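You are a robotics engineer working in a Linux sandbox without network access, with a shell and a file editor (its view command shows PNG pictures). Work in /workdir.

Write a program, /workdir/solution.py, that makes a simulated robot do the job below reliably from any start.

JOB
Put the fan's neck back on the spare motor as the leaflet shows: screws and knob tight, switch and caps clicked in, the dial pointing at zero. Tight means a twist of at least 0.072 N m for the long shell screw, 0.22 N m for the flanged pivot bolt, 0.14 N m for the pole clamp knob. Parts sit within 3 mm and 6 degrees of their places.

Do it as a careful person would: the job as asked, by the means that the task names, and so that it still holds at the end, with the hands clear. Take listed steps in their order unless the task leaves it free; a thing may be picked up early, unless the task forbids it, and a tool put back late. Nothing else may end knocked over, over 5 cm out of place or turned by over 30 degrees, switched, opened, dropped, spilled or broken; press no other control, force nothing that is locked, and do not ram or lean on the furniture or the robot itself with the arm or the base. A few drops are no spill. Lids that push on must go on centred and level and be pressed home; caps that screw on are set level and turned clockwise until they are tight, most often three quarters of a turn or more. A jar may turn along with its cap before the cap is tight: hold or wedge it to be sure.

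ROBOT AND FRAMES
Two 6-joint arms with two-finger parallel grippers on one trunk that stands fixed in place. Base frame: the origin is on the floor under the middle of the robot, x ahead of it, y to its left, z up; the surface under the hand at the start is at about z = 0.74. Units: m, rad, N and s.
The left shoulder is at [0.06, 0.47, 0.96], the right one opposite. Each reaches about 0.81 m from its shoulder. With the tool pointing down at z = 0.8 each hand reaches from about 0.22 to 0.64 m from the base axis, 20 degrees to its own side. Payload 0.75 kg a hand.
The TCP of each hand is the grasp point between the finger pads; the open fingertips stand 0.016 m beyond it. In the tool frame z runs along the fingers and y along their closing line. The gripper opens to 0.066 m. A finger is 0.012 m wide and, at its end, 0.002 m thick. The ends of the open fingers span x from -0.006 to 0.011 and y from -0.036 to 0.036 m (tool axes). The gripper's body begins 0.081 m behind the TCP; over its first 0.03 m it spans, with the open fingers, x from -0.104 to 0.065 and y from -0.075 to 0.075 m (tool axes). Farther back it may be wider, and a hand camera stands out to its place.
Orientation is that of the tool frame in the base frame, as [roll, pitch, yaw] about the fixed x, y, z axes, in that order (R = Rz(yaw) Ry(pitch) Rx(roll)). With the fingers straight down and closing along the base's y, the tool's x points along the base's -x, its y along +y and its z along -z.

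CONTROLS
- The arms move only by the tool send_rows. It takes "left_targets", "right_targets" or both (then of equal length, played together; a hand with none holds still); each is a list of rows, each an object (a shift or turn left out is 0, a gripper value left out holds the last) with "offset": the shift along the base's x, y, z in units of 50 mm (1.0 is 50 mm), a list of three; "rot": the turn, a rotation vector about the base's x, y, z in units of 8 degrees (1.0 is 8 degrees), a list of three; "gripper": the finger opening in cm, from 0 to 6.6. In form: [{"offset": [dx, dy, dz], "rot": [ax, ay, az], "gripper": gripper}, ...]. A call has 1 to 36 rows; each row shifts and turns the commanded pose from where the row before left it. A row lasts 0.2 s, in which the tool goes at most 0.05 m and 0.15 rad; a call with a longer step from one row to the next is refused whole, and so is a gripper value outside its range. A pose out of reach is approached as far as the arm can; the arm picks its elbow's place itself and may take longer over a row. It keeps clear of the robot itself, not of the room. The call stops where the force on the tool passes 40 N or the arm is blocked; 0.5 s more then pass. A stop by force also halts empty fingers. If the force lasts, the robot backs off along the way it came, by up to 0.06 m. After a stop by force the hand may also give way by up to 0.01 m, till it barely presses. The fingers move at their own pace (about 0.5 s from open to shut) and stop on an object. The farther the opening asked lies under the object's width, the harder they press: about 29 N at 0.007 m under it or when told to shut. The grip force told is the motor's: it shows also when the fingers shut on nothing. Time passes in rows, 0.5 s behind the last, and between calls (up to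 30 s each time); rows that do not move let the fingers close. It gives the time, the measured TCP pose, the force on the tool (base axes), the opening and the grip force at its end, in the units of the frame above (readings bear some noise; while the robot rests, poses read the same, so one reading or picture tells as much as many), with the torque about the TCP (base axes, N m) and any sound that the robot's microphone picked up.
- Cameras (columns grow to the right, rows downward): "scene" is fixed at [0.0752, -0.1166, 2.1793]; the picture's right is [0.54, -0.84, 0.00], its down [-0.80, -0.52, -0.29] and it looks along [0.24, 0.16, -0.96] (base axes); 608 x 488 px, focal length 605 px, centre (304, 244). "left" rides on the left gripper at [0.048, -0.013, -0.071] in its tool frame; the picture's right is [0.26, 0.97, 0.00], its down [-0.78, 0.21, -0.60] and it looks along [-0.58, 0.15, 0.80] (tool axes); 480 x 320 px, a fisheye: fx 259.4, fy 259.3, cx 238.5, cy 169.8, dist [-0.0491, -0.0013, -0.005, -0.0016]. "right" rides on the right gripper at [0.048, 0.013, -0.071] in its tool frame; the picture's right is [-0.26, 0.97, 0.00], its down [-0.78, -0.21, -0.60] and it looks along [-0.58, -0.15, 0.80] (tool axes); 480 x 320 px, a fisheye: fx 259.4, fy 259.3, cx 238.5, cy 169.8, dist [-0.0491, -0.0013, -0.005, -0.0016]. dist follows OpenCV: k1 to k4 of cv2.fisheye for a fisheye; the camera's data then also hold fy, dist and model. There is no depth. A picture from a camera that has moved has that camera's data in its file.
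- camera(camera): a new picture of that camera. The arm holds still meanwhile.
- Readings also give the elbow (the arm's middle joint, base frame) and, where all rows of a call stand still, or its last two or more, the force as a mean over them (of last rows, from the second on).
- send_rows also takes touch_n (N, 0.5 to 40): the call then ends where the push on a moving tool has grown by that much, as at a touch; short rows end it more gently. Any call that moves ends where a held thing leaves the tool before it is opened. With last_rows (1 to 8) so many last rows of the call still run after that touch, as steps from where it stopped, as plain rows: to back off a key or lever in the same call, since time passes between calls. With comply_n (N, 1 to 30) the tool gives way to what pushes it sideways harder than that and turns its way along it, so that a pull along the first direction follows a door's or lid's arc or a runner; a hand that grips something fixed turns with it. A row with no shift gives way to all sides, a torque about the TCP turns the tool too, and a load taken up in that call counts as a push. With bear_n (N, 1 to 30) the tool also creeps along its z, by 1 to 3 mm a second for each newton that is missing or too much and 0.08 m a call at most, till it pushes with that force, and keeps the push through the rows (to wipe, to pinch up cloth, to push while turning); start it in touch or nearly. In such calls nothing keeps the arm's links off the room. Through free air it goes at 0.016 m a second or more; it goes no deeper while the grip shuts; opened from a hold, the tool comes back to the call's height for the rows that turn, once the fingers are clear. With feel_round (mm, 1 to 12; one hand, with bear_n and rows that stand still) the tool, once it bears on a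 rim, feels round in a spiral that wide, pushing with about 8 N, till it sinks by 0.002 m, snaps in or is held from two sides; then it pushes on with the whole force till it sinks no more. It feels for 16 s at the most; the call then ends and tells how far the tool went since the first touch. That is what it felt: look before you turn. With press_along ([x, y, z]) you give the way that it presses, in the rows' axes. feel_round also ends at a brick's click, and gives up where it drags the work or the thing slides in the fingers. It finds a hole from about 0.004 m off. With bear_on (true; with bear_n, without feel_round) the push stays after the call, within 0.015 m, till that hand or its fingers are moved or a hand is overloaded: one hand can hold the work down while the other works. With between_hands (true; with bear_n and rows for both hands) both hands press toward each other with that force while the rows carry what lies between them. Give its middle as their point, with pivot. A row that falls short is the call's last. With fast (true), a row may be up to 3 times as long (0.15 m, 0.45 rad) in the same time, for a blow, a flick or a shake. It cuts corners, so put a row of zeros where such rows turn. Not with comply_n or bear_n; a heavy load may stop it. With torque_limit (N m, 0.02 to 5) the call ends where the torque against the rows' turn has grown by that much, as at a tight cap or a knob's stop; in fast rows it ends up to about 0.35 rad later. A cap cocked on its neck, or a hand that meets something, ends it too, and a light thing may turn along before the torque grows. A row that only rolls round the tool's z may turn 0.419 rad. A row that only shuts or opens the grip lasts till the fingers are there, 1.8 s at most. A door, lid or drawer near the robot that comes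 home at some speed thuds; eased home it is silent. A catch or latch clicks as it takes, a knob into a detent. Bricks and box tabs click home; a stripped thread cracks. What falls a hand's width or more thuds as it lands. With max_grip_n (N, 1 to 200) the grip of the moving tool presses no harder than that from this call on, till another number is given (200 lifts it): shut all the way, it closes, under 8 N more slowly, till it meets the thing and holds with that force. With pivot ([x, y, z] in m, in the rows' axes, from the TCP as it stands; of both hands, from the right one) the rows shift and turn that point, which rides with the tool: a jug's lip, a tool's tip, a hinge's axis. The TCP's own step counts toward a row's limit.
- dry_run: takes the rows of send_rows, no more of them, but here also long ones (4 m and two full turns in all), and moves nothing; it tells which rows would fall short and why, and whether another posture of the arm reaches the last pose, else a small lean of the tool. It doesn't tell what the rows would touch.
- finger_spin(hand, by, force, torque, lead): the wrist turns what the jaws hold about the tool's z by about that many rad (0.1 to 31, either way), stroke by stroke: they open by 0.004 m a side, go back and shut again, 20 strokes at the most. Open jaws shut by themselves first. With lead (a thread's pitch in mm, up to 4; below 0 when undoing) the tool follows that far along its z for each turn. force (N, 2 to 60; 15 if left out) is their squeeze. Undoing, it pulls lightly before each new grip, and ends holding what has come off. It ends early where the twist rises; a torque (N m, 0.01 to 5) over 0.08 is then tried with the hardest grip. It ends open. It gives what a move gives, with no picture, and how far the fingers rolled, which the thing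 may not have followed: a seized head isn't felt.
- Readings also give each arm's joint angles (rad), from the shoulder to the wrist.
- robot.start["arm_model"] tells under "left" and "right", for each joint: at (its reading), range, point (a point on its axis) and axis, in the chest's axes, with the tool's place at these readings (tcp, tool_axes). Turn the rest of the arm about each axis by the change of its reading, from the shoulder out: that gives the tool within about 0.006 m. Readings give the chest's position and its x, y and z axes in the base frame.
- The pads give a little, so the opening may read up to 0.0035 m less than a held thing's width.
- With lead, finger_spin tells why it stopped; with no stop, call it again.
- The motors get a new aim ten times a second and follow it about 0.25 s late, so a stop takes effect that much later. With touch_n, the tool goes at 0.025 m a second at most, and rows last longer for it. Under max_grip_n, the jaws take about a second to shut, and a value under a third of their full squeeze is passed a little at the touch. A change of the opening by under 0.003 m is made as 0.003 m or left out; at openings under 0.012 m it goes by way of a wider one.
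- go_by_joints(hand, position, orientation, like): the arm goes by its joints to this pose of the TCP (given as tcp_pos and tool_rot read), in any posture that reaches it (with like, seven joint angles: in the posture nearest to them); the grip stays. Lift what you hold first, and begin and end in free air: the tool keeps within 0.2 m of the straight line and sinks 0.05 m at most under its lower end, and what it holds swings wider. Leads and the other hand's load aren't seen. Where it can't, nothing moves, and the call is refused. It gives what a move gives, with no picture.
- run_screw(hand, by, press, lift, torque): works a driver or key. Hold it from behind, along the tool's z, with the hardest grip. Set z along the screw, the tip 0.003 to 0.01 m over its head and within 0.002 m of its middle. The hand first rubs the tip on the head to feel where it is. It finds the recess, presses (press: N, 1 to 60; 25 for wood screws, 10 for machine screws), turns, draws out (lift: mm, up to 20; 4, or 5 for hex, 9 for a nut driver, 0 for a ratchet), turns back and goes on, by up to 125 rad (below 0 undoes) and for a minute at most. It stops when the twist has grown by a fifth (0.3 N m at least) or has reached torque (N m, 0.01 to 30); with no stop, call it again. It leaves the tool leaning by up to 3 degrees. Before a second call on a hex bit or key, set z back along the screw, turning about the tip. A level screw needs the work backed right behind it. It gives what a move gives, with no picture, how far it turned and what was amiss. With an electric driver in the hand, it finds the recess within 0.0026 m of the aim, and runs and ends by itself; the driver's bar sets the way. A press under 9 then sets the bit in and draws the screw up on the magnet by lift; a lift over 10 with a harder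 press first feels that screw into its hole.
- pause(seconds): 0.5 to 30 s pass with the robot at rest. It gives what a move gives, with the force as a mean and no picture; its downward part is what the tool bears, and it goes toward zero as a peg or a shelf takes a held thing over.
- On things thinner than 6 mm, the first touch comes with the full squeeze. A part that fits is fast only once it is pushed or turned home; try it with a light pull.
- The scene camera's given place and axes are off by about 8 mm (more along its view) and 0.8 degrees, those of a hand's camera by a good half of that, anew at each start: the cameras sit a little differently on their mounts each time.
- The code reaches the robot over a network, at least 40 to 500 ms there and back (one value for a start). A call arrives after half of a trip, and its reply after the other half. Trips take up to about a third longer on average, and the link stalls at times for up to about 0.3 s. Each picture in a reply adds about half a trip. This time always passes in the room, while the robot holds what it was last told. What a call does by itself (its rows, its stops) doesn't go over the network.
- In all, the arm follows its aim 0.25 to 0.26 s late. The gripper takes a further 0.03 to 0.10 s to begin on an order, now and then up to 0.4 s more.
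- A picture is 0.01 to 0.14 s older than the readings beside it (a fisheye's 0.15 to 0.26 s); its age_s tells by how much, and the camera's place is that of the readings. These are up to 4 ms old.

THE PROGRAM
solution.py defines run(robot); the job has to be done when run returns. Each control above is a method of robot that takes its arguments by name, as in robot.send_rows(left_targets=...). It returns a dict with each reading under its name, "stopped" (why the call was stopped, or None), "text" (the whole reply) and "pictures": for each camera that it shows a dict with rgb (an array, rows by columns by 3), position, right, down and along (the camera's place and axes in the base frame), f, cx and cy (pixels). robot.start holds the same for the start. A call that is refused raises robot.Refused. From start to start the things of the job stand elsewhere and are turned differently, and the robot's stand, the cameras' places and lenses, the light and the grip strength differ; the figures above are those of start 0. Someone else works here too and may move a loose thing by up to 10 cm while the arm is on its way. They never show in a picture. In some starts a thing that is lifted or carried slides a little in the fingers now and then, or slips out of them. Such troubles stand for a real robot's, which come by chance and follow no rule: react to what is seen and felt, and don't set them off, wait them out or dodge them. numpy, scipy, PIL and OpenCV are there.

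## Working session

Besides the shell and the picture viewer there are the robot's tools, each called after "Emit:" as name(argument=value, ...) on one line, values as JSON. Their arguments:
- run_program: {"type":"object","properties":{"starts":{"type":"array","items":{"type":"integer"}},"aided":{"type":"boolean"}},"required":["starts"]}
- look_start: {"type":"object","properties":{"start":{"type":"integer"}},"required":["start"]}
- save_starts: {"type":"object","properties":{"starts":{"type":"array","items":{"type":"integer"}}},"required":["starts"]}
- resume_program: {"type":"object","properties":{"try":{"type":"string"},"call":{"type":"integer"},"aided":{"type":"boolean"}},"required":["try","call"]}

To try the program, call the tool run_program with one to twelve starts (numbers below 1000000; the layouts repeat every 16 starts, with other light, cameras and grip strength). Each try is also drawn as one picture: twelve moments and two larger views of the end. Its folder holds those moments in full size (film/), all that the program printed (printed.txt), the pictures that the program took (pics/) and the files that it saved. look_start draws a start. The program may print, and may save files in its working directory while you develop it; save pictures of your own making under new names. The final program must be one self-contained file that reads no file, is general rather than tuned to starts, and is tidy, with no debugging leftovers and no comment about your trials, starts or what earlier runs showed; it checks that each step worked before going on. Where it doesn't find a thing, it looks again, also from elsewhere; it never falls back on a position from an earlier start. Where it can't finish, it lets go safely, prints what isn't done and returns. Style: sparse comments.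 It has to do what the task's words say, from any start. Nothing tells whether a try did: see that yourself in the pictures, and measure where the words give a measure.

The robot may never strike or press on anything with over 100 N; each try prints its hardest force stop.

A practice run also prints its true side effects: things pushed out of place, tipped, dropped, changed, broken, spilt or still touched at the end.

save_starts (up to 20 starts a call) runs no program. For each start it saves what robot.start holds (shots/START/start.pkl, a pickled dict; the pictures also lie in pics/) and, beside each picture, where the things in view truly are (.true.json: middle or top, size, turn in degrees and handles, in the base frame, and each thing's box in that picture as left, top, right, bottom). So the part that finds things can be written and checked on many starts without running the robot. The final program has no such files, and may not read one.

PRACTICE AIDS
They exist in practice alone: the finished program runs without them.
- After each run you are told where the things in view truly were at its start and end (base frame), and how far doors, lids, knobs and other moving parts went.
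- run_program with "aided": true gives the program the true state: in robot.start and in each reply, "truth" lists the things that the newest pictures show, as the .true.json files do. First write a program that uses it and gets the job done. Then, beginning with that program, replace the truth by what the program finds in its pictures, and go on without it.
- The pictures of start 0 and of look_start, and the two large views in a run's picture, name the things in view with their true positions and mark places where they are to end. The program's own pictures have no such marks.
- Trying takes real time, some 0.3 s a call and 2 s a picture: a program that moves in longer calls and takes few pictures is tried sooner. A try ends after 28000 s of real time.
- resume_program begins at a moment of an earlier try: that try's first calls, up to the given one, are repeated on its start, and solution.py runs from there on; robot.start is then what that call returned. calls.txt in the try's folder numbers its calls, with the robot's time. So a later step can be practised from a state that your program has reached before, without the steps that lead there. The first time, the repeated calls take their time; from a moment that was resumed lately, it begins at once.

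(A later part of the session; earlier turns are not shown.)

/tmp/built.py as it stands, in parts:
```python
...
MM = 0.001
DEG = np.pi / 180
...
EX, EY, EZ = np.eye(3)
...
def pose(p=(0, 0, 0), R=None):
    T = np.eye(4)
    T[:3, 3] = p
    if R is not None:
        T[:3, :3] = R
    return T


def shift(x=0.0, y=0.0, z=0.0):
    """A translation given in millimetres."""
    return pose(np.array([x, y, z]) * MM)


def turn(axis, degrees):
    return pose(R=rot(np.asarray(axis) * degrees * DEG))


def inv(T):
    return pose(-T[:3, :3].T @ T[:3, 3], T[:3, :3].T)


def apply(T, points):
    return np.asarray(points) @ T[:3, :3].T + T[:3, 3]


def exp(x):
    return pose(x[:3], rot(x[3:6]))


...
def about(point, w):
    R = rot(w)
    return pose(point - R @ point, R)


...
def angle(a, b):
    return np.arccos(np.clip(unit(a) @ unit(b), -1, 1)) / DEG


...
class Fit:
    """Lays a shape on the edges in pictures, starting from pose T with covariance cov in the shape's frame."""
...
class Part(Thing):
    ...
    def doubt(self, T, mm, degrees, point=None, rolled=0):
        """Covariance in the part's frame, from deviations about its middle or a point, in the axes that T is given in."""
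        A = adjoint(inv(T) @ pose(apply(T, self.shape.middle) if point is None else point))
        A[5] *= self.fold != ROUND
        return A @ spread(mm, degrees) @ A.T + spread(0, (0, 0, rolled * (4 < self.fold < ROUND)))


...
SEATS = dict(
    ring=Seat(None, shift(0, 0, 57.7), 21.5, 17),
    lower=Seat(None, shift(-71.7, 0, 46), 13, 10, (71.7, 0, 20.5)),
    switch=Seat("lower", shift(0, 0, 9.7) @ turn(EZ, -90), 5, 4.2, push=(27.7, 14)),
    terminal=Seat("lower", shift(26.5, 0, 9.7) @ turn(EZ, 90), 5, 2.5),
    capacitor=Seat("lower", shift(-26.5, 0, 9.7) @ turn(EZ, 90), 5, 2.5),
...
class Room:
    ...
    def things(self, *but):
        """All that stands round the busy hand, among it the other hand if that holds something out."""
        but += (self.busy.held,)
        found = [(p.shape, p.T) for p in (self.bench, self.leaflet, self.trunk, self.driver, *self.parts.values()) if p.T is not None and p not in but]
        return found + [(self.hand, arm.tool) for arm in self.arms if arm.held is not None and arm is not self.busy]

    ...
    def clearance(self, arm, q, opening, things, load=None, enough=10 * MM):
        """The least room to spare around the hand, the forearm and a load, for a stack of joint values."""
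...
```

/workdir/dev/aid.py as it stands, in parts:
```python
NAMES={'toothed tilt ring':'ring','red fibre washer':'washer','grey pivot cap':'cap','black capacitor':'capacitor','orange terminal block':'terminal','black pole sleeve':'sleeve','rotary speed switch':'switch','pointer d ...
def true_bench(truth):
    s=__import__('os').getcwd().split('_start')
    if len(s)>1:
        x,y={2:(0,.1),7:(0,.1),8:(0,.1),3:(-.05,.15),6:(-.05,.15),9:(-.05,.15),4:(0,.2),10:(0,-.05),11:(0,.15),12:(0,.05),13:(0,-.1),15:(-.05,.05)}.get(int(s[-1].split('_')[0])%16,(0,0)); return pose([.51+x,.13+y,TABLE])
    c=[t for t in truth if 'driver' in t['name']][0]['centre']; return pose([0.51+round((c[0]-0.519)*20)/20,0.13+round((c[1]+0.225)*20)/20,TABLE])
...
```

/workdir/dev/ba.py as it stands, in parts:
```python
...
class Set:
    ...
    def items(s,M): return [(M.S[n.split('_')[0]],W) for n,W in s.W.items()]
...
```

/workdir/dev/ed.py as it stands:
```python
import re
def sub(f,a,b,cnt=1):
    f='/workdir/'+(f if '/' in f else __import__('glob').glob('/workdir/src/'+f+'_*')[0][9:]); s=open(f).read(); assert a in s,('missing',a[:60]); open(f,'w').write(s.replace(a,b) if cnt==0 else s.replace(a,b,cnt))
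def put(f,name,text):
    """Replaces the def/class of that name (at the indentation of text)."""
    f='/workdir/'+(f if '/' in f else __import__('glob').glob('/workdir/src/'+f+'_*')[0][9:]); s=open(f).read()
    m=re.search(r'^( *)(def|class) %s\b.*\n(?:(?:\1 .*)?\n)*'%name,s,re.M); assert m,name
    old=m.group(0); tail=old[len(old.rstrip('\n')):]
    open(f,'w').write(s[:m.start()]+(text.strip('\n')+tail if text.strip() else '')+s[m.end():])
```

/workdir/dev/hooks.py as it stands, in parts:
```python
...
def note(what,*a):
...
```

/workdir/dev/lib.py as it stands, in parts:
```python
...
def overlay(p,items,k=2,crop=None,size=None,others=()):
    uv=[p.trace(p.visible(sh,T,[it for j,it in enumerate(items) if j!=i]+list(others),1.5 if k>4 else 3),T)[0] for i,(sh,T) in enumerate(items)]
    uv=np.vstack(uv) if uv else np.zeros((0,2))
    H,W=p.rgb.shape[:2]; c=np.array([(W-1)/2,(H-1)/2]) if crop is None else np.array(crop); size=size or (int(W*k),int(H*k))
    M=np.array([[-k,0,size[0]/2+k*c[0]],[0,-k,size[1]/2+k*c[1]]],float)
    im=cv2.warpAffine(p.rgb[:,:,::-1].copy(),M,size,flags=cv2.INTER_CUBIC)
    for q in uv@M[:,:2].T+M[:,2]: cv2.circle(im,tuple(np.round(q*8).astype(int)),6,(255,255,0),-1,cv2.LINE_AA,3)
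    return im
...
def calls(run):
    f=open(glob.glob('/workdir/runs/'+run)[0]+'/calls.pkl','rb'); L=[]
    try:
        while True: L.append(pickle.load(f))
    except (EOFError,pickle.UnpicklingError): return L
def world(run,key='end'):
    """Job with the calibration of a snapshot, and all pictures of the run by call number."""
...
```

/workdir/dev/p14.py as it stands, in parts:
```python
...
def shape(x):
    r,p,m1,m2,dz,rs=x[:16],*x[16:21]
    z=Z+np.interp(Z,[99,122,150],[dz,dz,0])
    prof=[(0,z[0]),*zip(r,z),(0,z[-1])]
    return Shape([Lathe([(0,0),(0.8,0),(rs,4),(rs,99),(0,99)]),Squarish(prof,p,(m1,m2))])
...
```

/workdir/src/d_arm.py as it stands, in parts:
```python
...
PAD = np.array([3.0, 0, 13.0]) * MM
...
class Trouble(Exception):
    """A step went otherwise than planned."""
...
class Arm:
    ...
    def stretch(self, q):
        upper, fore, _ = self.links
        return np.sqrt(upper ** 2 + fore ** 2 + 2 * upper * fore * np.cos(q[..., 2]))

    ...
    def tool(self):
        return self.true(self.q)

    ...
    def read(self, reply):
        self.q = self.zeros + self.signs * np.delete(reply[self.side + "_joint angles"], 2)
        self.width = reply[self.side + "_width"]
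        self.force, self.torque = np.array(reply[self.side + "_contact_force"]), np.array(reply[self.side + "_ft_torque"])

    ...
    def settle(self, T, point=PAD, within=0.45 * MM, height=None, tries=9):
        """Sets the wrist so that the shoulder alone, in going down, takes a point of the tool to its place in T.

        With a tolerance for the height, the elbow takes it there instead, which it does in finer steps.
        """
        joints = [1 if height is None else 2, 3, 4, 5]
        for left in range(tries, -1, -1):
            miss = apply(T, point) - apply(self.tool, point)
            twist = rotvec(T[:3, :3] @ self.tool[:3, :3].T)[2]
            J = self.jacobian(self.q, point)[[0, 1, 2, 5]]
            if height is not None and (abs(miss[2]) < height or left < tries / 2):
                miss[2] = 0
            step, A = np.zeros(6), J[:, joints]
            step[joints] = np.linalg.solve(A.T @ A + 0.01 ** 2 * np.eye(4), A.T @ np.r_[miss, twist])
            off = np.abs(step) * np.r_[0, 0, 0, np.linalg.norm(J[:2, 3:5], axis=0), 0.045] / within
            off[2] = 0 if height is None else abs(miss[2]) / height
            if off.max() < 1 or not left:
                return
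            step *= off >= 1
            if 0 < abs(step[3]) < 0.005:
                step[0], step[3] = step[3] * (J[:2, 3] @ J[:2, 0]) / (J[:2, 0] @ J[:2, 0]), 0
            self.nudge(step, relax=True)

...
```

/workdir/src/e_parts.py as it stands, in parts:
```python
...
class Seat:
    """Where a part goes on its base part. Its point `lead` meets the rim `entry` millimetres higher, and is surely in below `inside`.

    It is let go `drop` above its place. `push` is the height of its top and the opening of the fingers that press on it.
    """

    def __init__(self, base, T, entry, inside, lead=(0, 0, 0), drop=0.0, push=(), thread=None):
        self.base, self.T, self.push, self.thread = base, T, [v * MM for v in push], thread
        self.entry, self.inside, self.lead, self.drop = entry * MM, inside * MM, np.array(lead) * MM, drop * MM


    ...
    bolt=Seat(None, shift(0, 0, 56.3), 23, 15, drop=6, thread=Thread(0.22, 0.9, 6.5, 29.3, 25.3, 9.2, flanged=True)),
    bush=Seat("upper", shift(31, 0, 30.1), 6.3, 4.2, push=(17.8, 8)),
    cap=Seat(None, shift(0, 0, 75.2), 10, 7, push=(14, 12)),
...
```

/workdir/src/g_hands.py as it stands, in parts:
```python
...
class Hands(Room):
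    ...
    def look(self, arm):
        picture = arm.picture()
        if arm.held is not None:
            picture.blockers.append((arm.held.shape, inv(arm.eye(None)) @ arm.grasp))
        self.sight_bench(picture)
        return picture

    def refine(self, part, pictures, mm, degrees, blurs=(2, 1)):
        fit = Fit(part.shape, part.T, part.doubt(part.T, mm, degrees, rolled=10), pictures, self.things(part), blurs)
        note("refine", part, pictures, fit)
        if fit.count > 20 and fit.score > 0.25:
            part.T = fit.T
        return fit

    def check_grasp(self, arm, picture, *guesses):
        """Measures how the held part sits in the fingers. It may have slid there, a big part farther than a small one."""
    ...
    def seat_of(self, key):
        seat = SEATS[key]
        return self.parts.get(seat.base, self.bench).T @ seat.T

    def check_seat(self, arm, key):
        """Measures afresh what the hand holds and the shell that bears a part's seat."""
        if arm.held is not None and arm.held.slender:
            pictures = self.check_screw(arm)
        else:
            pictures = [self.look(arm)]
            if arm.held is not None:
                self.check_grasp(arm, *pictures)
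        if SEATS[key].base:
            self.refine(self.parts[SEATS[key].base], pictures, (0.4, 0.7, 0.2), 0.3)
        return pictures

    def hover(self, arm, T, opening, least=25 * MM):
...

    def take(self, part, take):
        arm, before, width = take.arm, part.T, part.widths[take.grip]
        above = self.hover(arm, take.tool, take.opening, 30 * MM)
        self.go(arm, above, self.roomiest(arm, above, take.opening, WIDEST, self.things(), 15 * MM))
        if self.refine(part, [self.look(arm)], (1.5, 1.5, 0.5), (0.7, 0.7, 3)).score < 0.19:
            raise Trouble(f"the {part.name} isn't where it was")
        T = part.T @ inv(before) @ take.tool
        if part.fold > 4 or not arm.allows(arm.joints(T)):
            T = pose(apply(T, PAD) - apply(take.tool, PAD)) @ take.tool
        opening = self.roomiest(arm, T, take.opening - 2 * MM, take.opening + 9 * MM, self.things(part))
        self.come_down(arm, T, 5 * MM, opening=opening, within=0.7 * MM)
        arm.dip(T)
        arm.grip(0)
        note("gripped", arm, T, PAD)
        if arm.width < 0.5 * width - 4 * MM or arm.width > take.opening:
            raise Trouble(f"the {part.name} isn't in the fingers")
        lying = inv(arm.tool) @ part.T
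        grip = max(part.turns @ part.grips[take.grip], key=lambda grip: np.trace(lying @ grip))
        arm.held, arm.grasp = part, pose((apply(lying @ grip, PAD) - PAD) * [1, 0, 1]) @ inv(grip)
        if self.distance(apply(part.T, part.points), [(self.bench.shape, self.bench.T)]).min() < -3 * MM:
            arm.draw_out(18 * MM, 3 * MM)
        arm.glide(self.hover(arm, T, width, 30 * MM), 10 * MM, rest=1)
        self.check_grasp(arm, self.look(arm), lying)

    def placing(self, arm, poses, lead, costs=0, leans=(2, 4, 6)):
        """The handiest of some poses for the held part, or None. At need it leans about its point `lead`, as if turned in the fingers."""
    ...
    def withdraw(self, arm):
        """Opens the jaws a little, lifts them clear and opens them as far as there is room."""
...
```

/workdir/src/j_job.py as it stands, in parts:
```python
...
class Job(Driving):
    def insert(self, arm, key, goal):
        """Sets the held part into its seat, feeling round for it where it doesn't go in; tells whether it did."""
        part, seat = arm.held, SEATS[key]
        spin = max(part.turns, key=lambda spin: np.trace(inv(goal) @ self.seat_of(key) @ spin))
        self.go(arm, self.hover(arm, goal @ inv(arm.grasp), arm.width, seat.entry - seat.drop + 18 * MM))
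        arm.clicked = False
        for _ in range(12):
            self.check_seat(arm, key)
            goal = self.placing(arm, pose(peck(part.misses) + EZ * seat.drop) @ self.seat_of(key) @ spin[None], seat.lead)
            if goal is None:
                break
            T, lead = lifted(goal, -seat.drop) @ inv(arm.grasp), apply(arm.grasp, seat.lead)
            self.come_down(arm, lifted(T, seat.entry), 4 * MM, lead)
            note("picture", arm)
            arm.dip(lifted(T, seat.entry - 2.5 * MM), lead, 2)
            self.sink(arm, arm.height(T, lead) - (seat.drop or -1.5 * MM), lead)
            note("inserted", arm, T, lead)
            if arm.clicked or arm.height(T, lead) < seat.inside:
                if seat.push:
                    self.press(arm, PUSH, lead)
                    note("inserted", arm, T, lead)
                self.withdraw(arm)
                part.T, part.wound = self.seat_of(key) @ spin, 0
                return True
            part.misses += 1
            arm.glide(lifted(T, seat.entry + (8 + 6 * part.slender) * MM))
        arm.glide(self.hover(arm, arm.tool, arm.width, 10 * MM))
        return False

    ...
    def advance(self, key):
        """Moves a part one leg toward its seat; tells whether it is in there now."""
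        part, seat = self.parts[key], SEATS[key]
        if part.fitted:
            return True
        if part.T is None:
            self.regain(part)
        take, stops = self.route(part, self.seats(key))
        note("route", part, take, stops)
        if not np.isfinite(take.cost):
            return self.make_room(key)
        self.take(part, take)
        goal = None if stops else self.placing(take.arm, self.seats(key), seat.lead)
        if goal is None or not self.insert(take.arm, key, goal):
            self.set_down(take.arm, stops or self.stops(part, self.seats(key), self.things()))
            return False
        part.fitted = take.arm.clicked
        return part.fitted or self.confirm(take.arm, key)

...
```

```bash
cd /workdir/dev; export OMP_NUM_THREADS=1 OPENBLAS_NUM_THREADS=1; cat > u1.py <<'EOF'
from lib import *
for run in ('037_start122','037_start112','037_start121','037_start126','037_start119'):
    job,P=world(run,'terminal'); part=job.parts['switch']
    log=open(glob.glob('/workdir/runs/'+run)[0]+'/log.txt').read()
    for m in re.finditer(r'(\d+) \d+s refine switch n \d+ score (\S+) .* est-true (\S+) tilt (\S+) yaw (\S+)',log):
        p=P[int(m.group(1))]; t=[t for t in p.truth if NAMES.get(t['name'])=='switch']
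        if not t or t[0]['tilt']<80: continue
        t=t[0]; c=apply(job.bench.T@inv(true_bench(job.truth)),np.array(t['centre'])); out=[]
        T=turn(EZ,t['yaw'])@turn(EY,90); T=pose(c-apply(T,part.shape.middle))@T
        for a in (0,180,90,-90):
            R=about(apply(T,EZ*15*MM),EZ*a*DEG)@T
            f=Fit(part.shape,R,part.doubt(R,(2.5,2.5,.5),(.7,.7,4)),[p],job.things(part),(2,1)); out.append('%.2f/%d'%(f.score,f.count))
        print(run,m.group(1),m.group(2),m.group(3),out)
EOF
python u1.py
```

```text
037_start122 238 0.32 0.2,1.6,-0.2 ['0.30/260', '0.32/232', '0.33/241', '0.29/252']
037_start122 255 0.50 0.1,0.3,-0.2 ['0.55/239', '0.45/216', '0.45/224', '0.44/235']
037_start122 261 0.06 -19.6,-98.5,-0.2 ['0.39/145', '0.60/87', '0.41/129', '0.59/87']
037_start122 281 0.30 -4.5,33.7,-0.1 ['0.49/218', '0.27/244', '0.37/227', '0.37/224']
037_start122 302 0.27 -0.0,33.0,-0.2 ['0.49/222', '0.28/250', '0.39/228', '0.39/229']
037_start122 306 0.38 -1.1,32.8,-0.4 ['0.54/209', '0.38/223', '0.41/200', '0.39/209']
037_start122 398 0.08 -38.3,-36.9,-0.3 ['0.45/253', '0.36/268', '0.38/263', '0.41/213']
037_start122 413 0.54 0.0,0.1,0.2 ['0.54/225', '0.36/210', '0.44/211', '0.45/202']
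037_start112 237 0.39 0.2,0.5,0.3 ['0.38/194', '0.41/179', '0.37/197', '0.37/205']
037_start112 256 0.47 0.9,-0.4,-0.2 ['0.49/239', '0.39/261', '0.40/249', '0.39/263']
037_start112 259 0.46 0.6,-0.6,-0.3 ['0.47/222', '0.43/204', '0.44/200', '0.44/238']
037_start121 175 0.47 -0.2,0.3,-0.3 ['0.49/202', '0.45/184', '0.45/197', '0.44/199']
037_start121 197 0.56 -0.3,-0.2,-0.3 ['0.61/218', '0.42/206', '0.39/222', '0.39/225']
037_start121 200 0.64 0.2,1.3,0.3 ['0.64/204', '0.58/186', '0.46/243', '0.46/226']
037_start126 193 0.53 -0.0,-0.4,0.1 ['0.53/233', '0.46/240', '0.45/272', '0.46/257']
037_start126 217 0.49 -0.1,-0.8,-0.3 ['0.57/240', '0.46/230', '0.40/260', '0.49/252']
037_start126 220 0.73 -0.1,-1.2,-0.6 ['0.71/88', '0.46/125', '0.74/86', '0.51/158']
037_start119 152 0.43 0.1,-0.0,-0.5 ['0.45/236', '0.33/217', '0.35/282', '0.34/231']
037_start119 177 0.53 0.6,-0.9,-0.3 ['0.51/258', '0.44/224', '0.47/246', '0.48/233']
037_start119 180 0.62 1.3,0.8,0.5 ['0.62/225', '0.63/194', '0.49/286', '0.51/243']
```

```bash
cd /workdir/runs/037_start113/ov; python -c "
import cv2,numpy as np,glob
fs=[glob.glob(n+'_grasp*')[0] for n in ('1309','1312','1326','1495','1498','1516')]
cv2.imwrite('/workdir/v/a.png',np.vstack([np.hstack([cv2.imread(f) for f in fs[i:i+3]]) for i in (0,3)]))"; grep -n -A8 "def bush_shape" /workdir/src/b_shapes*
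```

```text
137:def bush_shape():
138-    neck, hole = 6.3, 3.2
139-    return Shape([tube(4.9, 0, neck, hole), tube(8.0, neck, 17.8, hole)])
140-
141-
142-def bolt_shape():
143-    return Shape([tube(2.3, 0, 23.8), tube(10.4, 23.8, 25.3), tube(4.7, 25.3, 29.3)])
144-
145-
```

View /workdir/v/a.png

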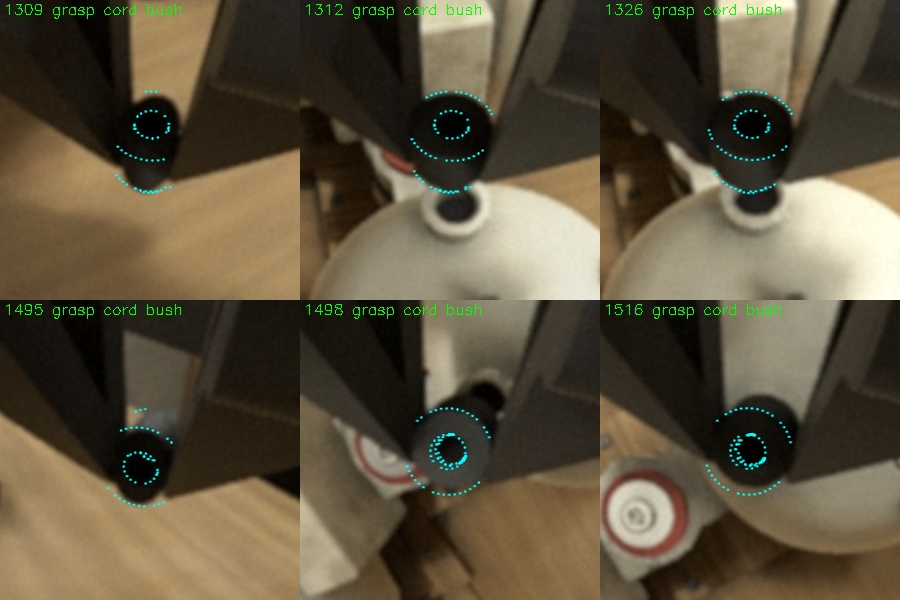

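```bash
cd /workdir/dev; cat > /tmp/e.py <<'EOF'
from ed import *
sub('g','''        if SEATS[key].base:
            self.refine(self.parts[SEATS[key].base], pictures, (0.4, 0.7, 0.2), 0.3)''','''        if SEATS[key].base:
            shell, level = self.parts[SEATS[key].base], self.seat_of(SEATS[key].base)
            shell.T = level @ exp(log(inv(level) @ shell.T) * [1, 1, 0.5, 0.5, 0.5, 1])
            self.refine(shell, pictures, (0.4, 0.7, 0.2), 0.3)''')
sub('g','''    def take(self, part, take):
''','''    def lies_so(self, arm, part, pivot):
        """Measures a loose part from close by; tells whether it lies the way round that it was thought to."""
        pictures = [self.look(arm)]
        fit = self.refine(part, pictures, (1.5, 1.5, 0.5), (0.7, 0.7, 3))
        for degrees in (180, 90, -90) if abs(part.T[2, 2]) < 0.9 else ():
            T = about(pivot, EZ * degrees * DEG) @ part.T
            rival = Fit(part.shape, T, part.doubt(T, (2.5, 2.5, 0.5), (0.7, 0.7, 4)), pictures, self.things(part), (2, 1))
            if rival.score > max(1.27 * fit.score, 0.35) and rival.count > 0.8 * fit.count:
                note("refine", part, pictures, rival, part.T, "REVERSED")
                part.T = rival.T
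                return False
        if fit.score < 0.19:
            raise Trouble(f"the {part.name} isn't where it was")
        return True

    def take(self, part, take):
        """Picks a part up, unless it proves to lie otherwise than the grip was chosen for."""
''')
sub('g','''        if self.refine(part, [self.look(arm)], (1.5, 1.5, 0.5), (0.7, 0.7, 3)).score < 0.19:
            raise Trouble(f"the {part.name} isn't where it was")
        T = part.T''','''        if not self.lies_so(arm, part, apply(take.tool, PAD)):
            return False
        T = part.T''')
sub('g','''        self.check_grasp(arm, self.look(arm), lying)
''','''        self.check_grasp(arm, self.look(arm), lying)
        return True
''')
sub('j','''        self.take(part, take)
        goal =''','''        if not self.take(part, take):
            return False
        goal =''')
sub('j','''        self.take(part, take)
        poses,''','''        if not self.take(part, take):
            return False
        poses,''')
sub('j','''                    note("inserted", arm, T, lead)
                self.withdraw(arm)''','''                    note("inserted", arm, T, lead)
                if seat.shallow and not arm.clicked:
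                    break
                self.withdraw(arm)''')
sub('e','''drop=0.0, push=(), thread=None):
        self.base, self.T, self.push, self.thread = base, T, [v * MM for v in push], thread''','''drop=0.0, push=(), thread=None, shallow=False):
        self.base, self.T, self.push, self.thread, self.shallow = base, T, [v * MM for v in push], thread, shallow''')
sub('e','''that press on it.
    """''','''that press on it.
    In a `shallow` seat a part only stays once it has clicked.
    """''')
sub('e','shift(31, 0, 30.1), 6.3, 4.2, push=(17.8, 8))','shift(30.3, 0, 30.1), 6.3, 4.2, push=(17.8, 8), shallow=True)')
sub('d','''            if off.max() < 1 or not left:
                return
''','''            if off.max() < 1 or not left:
                return
            if left < tries - 1 and angle(self.tool[:3, 2], T[:3, 2]) > 5:
                raise Trouble("something is in the hand's way")
''')
EOF
PYTHONPATH=. python /tmp/e.py; W=190 ./L 037_start122 "STEP sleeve" "STEP upper" zzz | head -60; W=190 ./L 037_start124 "STEP sleeve" "STEP upper" zzz | head -32
```

```text
573 868s STEP sleeve real 1034 cpu 77
573 868s route pole sleeve 2.95 right via tilt 40 slope 8 w 32 open 41
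577 887s refine pole sleeve n 91 score 0.66 moved 0.0,1.7,0.1 -0.0,-0.1,-0.8 est-true -1.0,1.4,0.4 tilt 90/0 yaw -91/90.0
588 900s settled 3.6,-4.1,38.0 rot 19.1,12.9,-0.9 F -0.2,-0.5,3.0 w 50.2 z 66.0
590 907s gripped 12.8,10.0,44.2 rot 21.7,12.6,-1.8 F 18.6,13.3,7.8 w 13.8 z 72.0
591 908s TEXT stopped in row 3 (right hand): the force on the tool passed its limit at 40 N (the readings are from after the stop); the commanded pose is now the measured one
592 908s TROUBLE the right arm was stopped
594 916s TEXT stopped in row 6 (right hand): the force on the tool passed its limit at 49 N (the readings are from after the stop); the commanded pose is now the measured one
595 916s TROUBLE the right arm was stopped
608 937s rack 0.31 176
608 937s rack 0.36 178
608 937s route pole sleeve 2.91 right via tilt 41 slope -9 w 32 open 41
611 952s refine pole sleeve n 131 score 0.52 moved 0.8,-0.2,-0.1 0.0,0.1,-0.9 est-true -0.1,0.1,0.3 tilt 90/0 yaw -92/90.0
612 954s TEXT stopped in row 5 (right hand): the force on the tool passed its limit at 48 N (the readings are from after the stop); the commanded pose is now the measured one
613 954s TROUBLE the right arm was stopped
626 975s rack 0.38 184
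626 975s rack 0.39 169
626 975s route pole sleeve 2.99 right via tilt 37 slope 3 w 32 open 40
629 989s refine pole sleeve n 221 score 0.45 moved 0.4,0.1,0.0 0.0,0.2,-0.1 est-true -0.5,0.3,0.1 tilt 90/0 yaw -91/90.0
632 993s settled 0.3,-0.1,-1.1 rot -0.6,-0.1,0.3 F 11.0,11.0,-3.3 w 49.0 z 28.0
633 994s gripped -1.2,-2.2,-2.8 rot -1.3,-0.1,0.1 F -10.6,-9.7,1.0 w 31.0 z 26.3
634 996s TEXT stopped in row 8 (right hand): the force on the tool passed its limit at 40 N (the readings are from after the stop); the commanded pose is now the measured one
635 997s TROUBLE the right arm was stopped
637 1000s TEXT stopped in row 10 (right hand): the force on the tool passed its limit at 40 N (the readings are from after the stop); the commanded pose is now the measured one
638 1001s TROUBLE the right arm was stopped
638 1001s FAILED sleeve the right arm was stopped
641 1004s RESULT sleeve est-true -252.5,156.8,59.3 tilt 89/29 yaw 17/104.0
641 1004s STEP upper real 1184 cpu 108
327 474s STEP sleeve real 653 cpu 47
327 474s route pole sleeve 7.90 left via tilt 47 slope 19 w 52 open 66
330 493s refine pole sleeve n 79 score 0.75 moved 1.3,-0.3,0.2 -0.1,-0.0,-0.4 est-true 2.0,0.3,-0.1 tilt 90/0 yaw 104/-171.0
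333 497s settled -0.1,-0.7,2.7 rot -0.1,0.0,0.0 F 10.6,-10.1,-6.2 w 65.8 z 28.5
338 501s gripped -1.2,1.2,-1.4 rot 0.2,0.4,0.4 F -10.5,10.3,6.7 w 56.7 z 24.5
339 504s TEXT stopped in row 9 (left hand): the force on the tool passed its limit at 40 N (the readings are from after the stop); the commanded pose is now the measured one
340 505s TROUBLE the left arm was stopped
342 508s TEXT stopped in row 10 (left hand): the force on the tool passed its limit at 40 N (the readings are from after the stop); the commanded pose is now the measured one
343 509s TROUBLE the left arm was stopped
346 512s grasp pole sleeve n 144 score 0.74 moved -4.8,-3.1,-8.8 1.0,0.5,1.0 est-true 0.7,0.6,0.5 tilt 105/29 yaw -70/-176.0
350 529s settled 0.5,-0.7,4.8 rot -0.9,-0.5,0.2 F 0.8,-1.2,4.7 w 52.2 z 45.3
359 536s refine pole sleeve n 157 score 0.71 moved -0.6,1.5,0.0 -0.0,0.0,0.6 est-true 0.9,-0.3,-0.1 tilt 90/66 yaw -45/-45.0
359 536s route pole sleeve 0.06 left direct tilt 0 slope -0 w 32 open 39
362 542s refine pole sleeve n 266 score 0.55 moved -0.4,-0.6,0.4 0.1,-0.1,-0.3 est-true 0.5,-0.9,0.3 tilt 90/66 yaw -45/-45.0
369 548s settled -0.3,0.3,4.6 rot -0.6,-0.4,-0.1 F 2.2,-3.3,-3.1 w 47.9 z 33.9
377 556s gripped -1.7,1.3,-2.1 rot 0.2,0.0,-0.1 F -1.4,2.2,4.1 w 30.8 z 27.3
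379 557s grasp pole sleeve n 287 score 0.49 moved 0.7,0.3,-0.3 0.3,-0.3,0.0 est-true 0.6,0.1,0.8 tilt 90/66 yaw -44/-45.0
382 565s grasp pole sleeve n 271 score 0.50 moved 0.1,-0.1,-0.3 0.0,-0.6,-0.4 est-true 1.2,0.7,0.6 tilt 89/66 yaw 87/92.0
382 565s refine lower shell n 505 score 0.55 moved 0.9,0.3,-0.1 0.0,0.4,0.1 est-true 0.7,0.3,-0.0 tilt 0/0 yaw -0/-91.0
393 574s settled -1.1,0.1,4.4 rot -0.9,-0.2,0.3 F -0.1,-0.2,-1.8 w 30.8 z 107.8
399 580s inserted -1.2,0.3,8.0 rot -0.5,0.2,0.4 F 0.7,-0.9,8.9 w 30.8 z 95.4
403 584s refine pole sleeve n 271 score 0.32 moved -1.4,-1.4,0.6 0.0,0.3,0.2 est-true -0.8,-1.2,-3.6 tilt 90/63 yaw 90/71.0
403 584s refine pole sleeve n 271 score 0.44 moved -0.5,-1.2,3.7 0.1,9.9,-0.6 est-true 0.1,-1.0,-0.5 tilt 100/63 yaw 106/71.0
409 593s refine pole sleeve n 583 score 0.35 moved 0.0,-1.2,1.4 0.0,4.0,0.2 est-true 0.6,-1.0,-2.8 tilt 94/63 yaw 97/71.0
409 593s refine pole sleeve n 615 score 0.52 moved -0.6,-1.1,3.7 0.1,10.8,-0.7 est-true -0.0,-0.9,-0.4 tilt 101/63 yaw 107/71.0
409 593s route pole sleeve 0.81 left direct tilt 11 slope -0 w 32 open 39
412 609s refine pole sleeve n 266 score 0.49 moved -0.0,0.1,0.2 0.0,0.0,0.0 est-true -0.1,-0.7,-0.3 tilt 101/63 yaw 107/71.0
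414 611s settled -0.3,0.6,4.5 rot -0.2,-0.5,0.1 F 0.4,0.4,4.5 w 47.6 z 99.7
418 615s gripped -0.1,0.4,0.1 rot -0.2,-0.0,-0.1 F -2.7,2.2,2.7 w 30.8 z 95.2
420 616s grasp pole sleeve n 276 score 0.54 moved 0.0,0.4,0.2 0.1,-0.1,0.7 est-true 0.9,0.5,0.5 tilt 100/63 yaw 107/71.0
423 619s grasp pole sleeve n 277 score 0.53 moved -0.1,-0.0,0.1 -0.0,-0.1,0.0 est-true 0.7,-0.5,0.4 tilt 90/63 yaw 90/91.0
423 619s refine lower shell n 579 score 0.54 moved -0.0,-0.8,-0.3 -0.0,0.2,-0.1 est-true 0.7,-0.5,-0.4 tilt 0/0 yaw -0/-91.0
```

```bash
cd /workdir/dev; export OMP_NUM_THREADS=1 OPENBLAS_NUM_THREADS=1; cat s9.py; python s9.py 037_start122 575 596 | cut -c1-200; python s9.py 037_start122 610 613 | cut -c1-200;  python s9.py 037_start122 628 641 | cut -c1-200
```

```text
# s9.py run a b : per call tip position rel. bench, joints, force
from lib import *
job,P=world(sys.argv[1]); a,b=map(int,sys.argv[2:4]); q0=None
for n,name,k,r in calls(sys.argv[1]):
    if a<=n<=b and 'clock' in r:
        arm=job.arms['right_targets' in k or k.get('hand')=='right']; arm.read(r); q0=arm.q if q0 is None else q0
        print(n,name[:2],'%.0f'%r['clock'],(apply(inv(job.bench.T)@arm.tool,TIP)*1e3).round(1),((arm.q-q0)*1e3).round().astype(int),'F',arm.force.round().astype(int),'Tz %.2f w %.1f'%(arm.torque[2],arm.width*1e3),r['stopped'] or '')
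575 se 886 [ 126.1 -139.   104.3] [0 0 0 0 0 0] F [0 0 5] Tz -0.15 w 65.9 
576 go 887 [ 126.4 -139.1  100.2] [  0  12 -12   1   6  -5] F [-20 -17   2] Tz 0.10 w 65.9 
578 se 889 [ 143.  -136.1   65. ] [ -13  103  -45  -61 -106  106] F [-7 -8 18] Tz -0.19 w 50.2 
579 se 892 [ 146.5 -135.7   63.3] [ -14  119  -65  -74 -110  126] F [-13 -16  22] Tz 0.12 w 50.6 
580 go 893 [ 143.6 -138.9   60.2] [-32 115 -75  42 -85  57] F [7 2 3] Tz -0.42 w 50.9 
581 go 894 [ 142.5 -139.9   57.8] [-48 114 -80 131 -80   2] F [ 1 -1  3] Tz -0.34 w 50.9 
582 go 895 [ 141.6 -139.1   58. ] [-63 112 -87 220 -76 -61] F [20 14  4] Tz -0.20 w 50.2 
583 go 896 [ 140.2 -139.    57.3] [ -77  110  -89  300  -71 -108] F [-9 -7  3] Tz -0.24 w 50.6 
584 go 897 [ 139.2 -139.2   56.2] [ -88  110  -91  359  -66 -133] F [-7 -7  2] Tz -0.24 w 50.6 
585 go 898 [ 138.9 -138.7   55.7] [-100  110  -91  422  -68 -185] F [-10  -8   4] Tz -0.13 w 50.2 
586 go 899 [ 138.3 -138.4   53.6] [-110  112  -89  476  -71 -218] F [8 4 3] Tz -0.08 w 49.9 
587 go 899 [ 137.  -136.5   53.8] [-116  112  -89  522  -71 -239] F [ 0 -2  4] Tz -0.08 w 49.9 
588 go 900 [ 137.1 -136.7   53.4] [-123  112  -87  555  -73 -255] F [0 0 3] Tz -0.14 w 50.2 
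589 go 901 [ 137.3 -136.1   53.1] [-123  114  -89  558  -75 -253] F [4 1 9] Tz 0.03 w 50.2 
590 se 907 [ 138.9 -127.5   59.7] [-117  121 -113  572  -85 -225] F [19 13  8] Tz -0.39 w 13.8 
591 se 908 [ 137.3 -128.3   62.8] [ -96  107  -99  467  -82 -133] F [-13  -9   2] Tz -0.04 w 16.3 stopped in row 3 (right hand): the force on the tool passed its limit at 40 N (the readings are from a
592 go 908 [ 136.8 -127.6   62.8] [ -96  107  -99  473  -82 -131] F [-4 -4  4] Tz -0.03 w 16.0 
593 se 914 [ 137.  -128.8   61.7] [ -98  107  -96  476  -83 -105] F [8 7 5] Tz -0.19 w 14.4 
594 se 916 [ 138.9 -135.3   63. ] [-107  107 -108  476  -54  -75] F [12  8  0] Tz 0.03 w 9.9 stopped in row 6 (right hand): the force on the tool passed its limit at 49 N (the readings are from after 
595 go 916 [ 137.8 -134.9   61.3] [-105  107 -103  473  -57  -70] F [-14 -12   4] Tz -0.04 w 10.2 
596 se 918 [ 141.1 -138.2   62.4] [-112  107 -105  476  -59  -77] F [-1 -3  4] Tz 0.01 w 0.0 
610 go 952 [ 120.4 -143.2   83. ] [0 0 0 0 0 0] F [-11 -10   2] Tz -0.13 w 65.6 
612 se 954 [ 129.7 -137.8   69.9] [ -1  44 -19 -53 -65  74] F [22 18 -6] Tz -0.04 w 51.2 stopped in row 5 (right hand): the force on the tool passed its limit at 48 N (the readings are from after the 
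613 go 954 [ 129.2 -137.5   70.7] [ -1  42 -19 -47 -63  72] F [-2 -2  3] Tz -0.21 w 48.0 
628 go 989 [ 105.8 -137.1   90.6] [0 0 0 0 0 0] F [-3 -1  3] Tz -0.12 w 65.9 
630 se 991 [ 108.6 -137.3   22.8] [  -1  117    3  -64 -111   90] F [-10  -8   5] Tz -0.15 w 49.0 
631 se 992 [ 110.  -135.4   17.1] [  -1  134   -9  -68 -124   97] F [-18 -16   6] Tz 0.03 w 49.0 
632 go 993 [ 111.5 -138.7   15.8] [  -3  136   -7  -83 -122   97] F [11 11 -3] Tz -0.03 w 49.0 
633 se 994 [ 110.2 -140.6   14.1] [  -1  136   -2  -94 -115  104] F [-11 -10   1] Tz 0.11 w 31.0 
634 se 996 [ 105.7 -140.7   55.2] [ -1  56   5 -28 -35  33] F [-7 -6  1] Tz -0.11 w 31.0 stopped in row 8 (right hand): the force on the tool passed its limit at 40 N (the readings are from after the 
635 go 997 [ 105.9 -140.6   55.3] [ -1  56   5 -29 -36  40] F [4 4 0] Tz 0.03 w 31.0 
636 se 998 [ 105.5 -140.    55.3] [  0  56   5 -29 -36  40] F [4 4 1] Tz 0.05 w 31.0 
637 se 1000 [  96.6 -147.4   59.9] [ 0 42 -6  9 47 -7] F [6 5 0] Tz -0.16 w 31.0 stopped in row 10 (right hand): the force on the tool passed its limit at 40 N (the readings are from after the stop); 
638 go 1001 [  95.7 -147.8   59.6] [ 0 42 -7 13 53 -7] F [-14 -13   1] Tz 0.07 w 31.0 
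639 se 1002 [  95.9 -146.8   58.5] [ 0 42 -2 13 42 -7] F [ 0 -1 -2] Tz 0.09 w 44.8 
640 se 1003 [  94.5 -148.8   87.3] [  0  -7  -4  27  93 -28] F [15 12 -7] Tz 0.10 w 44.8 
641 se 1004 [  94.1 -149.4   88.8] [  0  -9  -6  28 100 -28] F [ 0 -1 -6] Tz 0.15 w 65.9 
```

```bash
cd /workdir/dev; export OMP_NUM_THREADS=1 OPENBLAS_NUM_THREADS=1; grep -n -A14 "def stands_shape" ../src/b_shapes*; grep -n "SCREW_HOLES =\|DRIVER_HOLE =\|KNOB_HOLE =" ../src/*; cat > u2.py <<'EOF'
from lib import *
job,P=world('037_start122','sleeve'); job2,_=world('037_start122','upper')
job.parts['sleeve'].T=job.parts['sleeve'].T
print((apply(inv(job.bench.T)@job.parts['sleeve'].T,np.zeros(3))*1e3))
names={id(p.shape):k for k,p in dict(job.parts,bench=job.bench,leaflet=job.leaflet,trunk=job.trunk,driver=job.driver).items()}
arm=job.arms[1]; job.busy=arm
for n,name,k,r in calls('037_start122'):
    if n in(576,578,579,585,612,630,633,634,637,640):
        arm.read(r); out=[]
        for th in job.things():
            c=job.clearance(arm,arm.q[None],arm.width,[th],enough=15*MM)[0]
            if c<14*MM: out.append('%s %.1f'%(names[id(th[0])],c*1e3))
        print(n,arm.q,'stretch %.3f'%arm.stretch(arm.q),out)
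ims=[overlay(P[n],[(job.bench.shape,job.bench.T),(job.parts['sleeve'].shape,job.parts['sleeve'].T)],1.3) for n in(577,629)]
cv2.imwrite('../v/a.png',np.hstack(ims))
EOF
python u2.py
```

```text
48:def stands_shape():
49-    rack_top, block_top, tray, rail, rails, seat_top = 26.1, 70.0, 5.8, 6.4, (-172.0, -127.3), 12.2
50-    solids = [
51-        box((28.2, 62.1), (-284.6, -154.9), (0, rack_top)),
52-        box((-13.7, 35.9), (-382.9, -333.4), (0, block_top)),
53-        box((-183.5, -116.2), (-154.7, -95.3), (0, tray)),
54-        box(rails, (-140.8, -135.6), (tray, rail)),
55-        box(rails, (-114.0, -108.8), (tray, rail)),
56-        box((-139.7, -109.6), (-374.7, -344.7), (0, seat_top)),
57-        box((-208.4, -191.0), (-319.7, -280.2), (0, 8.8)),
58-    ]
59-    row = 45.2
60-    marks = [circle(3.1, rack_top, row, -229.7), circle(3.0, rack_top, row, -263.7),
61-             circle(4.0, block_top, 11.1, -358.1), circle(5.5, seat_top, -124.6, -359.8)]
62-    return Shape(solids, marks)
../src/b_shapes.py:7:SCREW_HOLES = dict(screw1=shift(45.2, -172, 4), screw2=shift(45.2, -200, 4))
../src/b_shapes.py:8:KNOB_HOLE = shift(45.2, -263.7, 15.6)
../src/b_shapes.py:9:DRIVER_HOLE = shift(10.8, -358, 6) @ turn(EZ, 12)
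[ 124.01 -139.24   16.27]
576 [ 0.72 -0.34  0.54 -0.46  0.79  0.98] stretch 0.584 []
578 [ 0.7  -0.25  0.51 -0.53  0.68  1.09] stretch 0.587 ['bench -1.1']
579 [ 0.7  -0.24  0.49 -0.54  0.67  1.11] stretch 0.588 ['bench -0.6']
585 [ 0.62 -0.25  0.46 -0.04  0.72  0.8 ] stretch 0.590 ['bench -0.2']
612 [ 0.72 -0.31  0.59 -0.54  0.68 -2.06] stretch 0.579 ['bench -0.7']
630 [ 0.74 -0.24  0.56 -0.5   0.74  0.96] stretch 0.582 ['bench 2.5', 'sleeve 6.1', 'screw1 8.4', 'screw2 11.0']
633 [ 0.74 -0.22  0.56 -0.53  0.74  0.97] stretch 0.582 ['bench 4.1', 'sleeve -2.5', 'screw1 2.2', 'screw2 10.6']
634 [ 0.74 -0.3   0.57 -0.46  0.82  0.9 ] stretch 0.582 ['bench 4.0']
637 [ 0.74 -0.31  0.55 -0.43  0.9   0.86] stretch 0.583 ['bench 7.9']
640 [ 0.74 -0.36  0.56 -0.41  0.95  0.84] stretch 0.583 []
```

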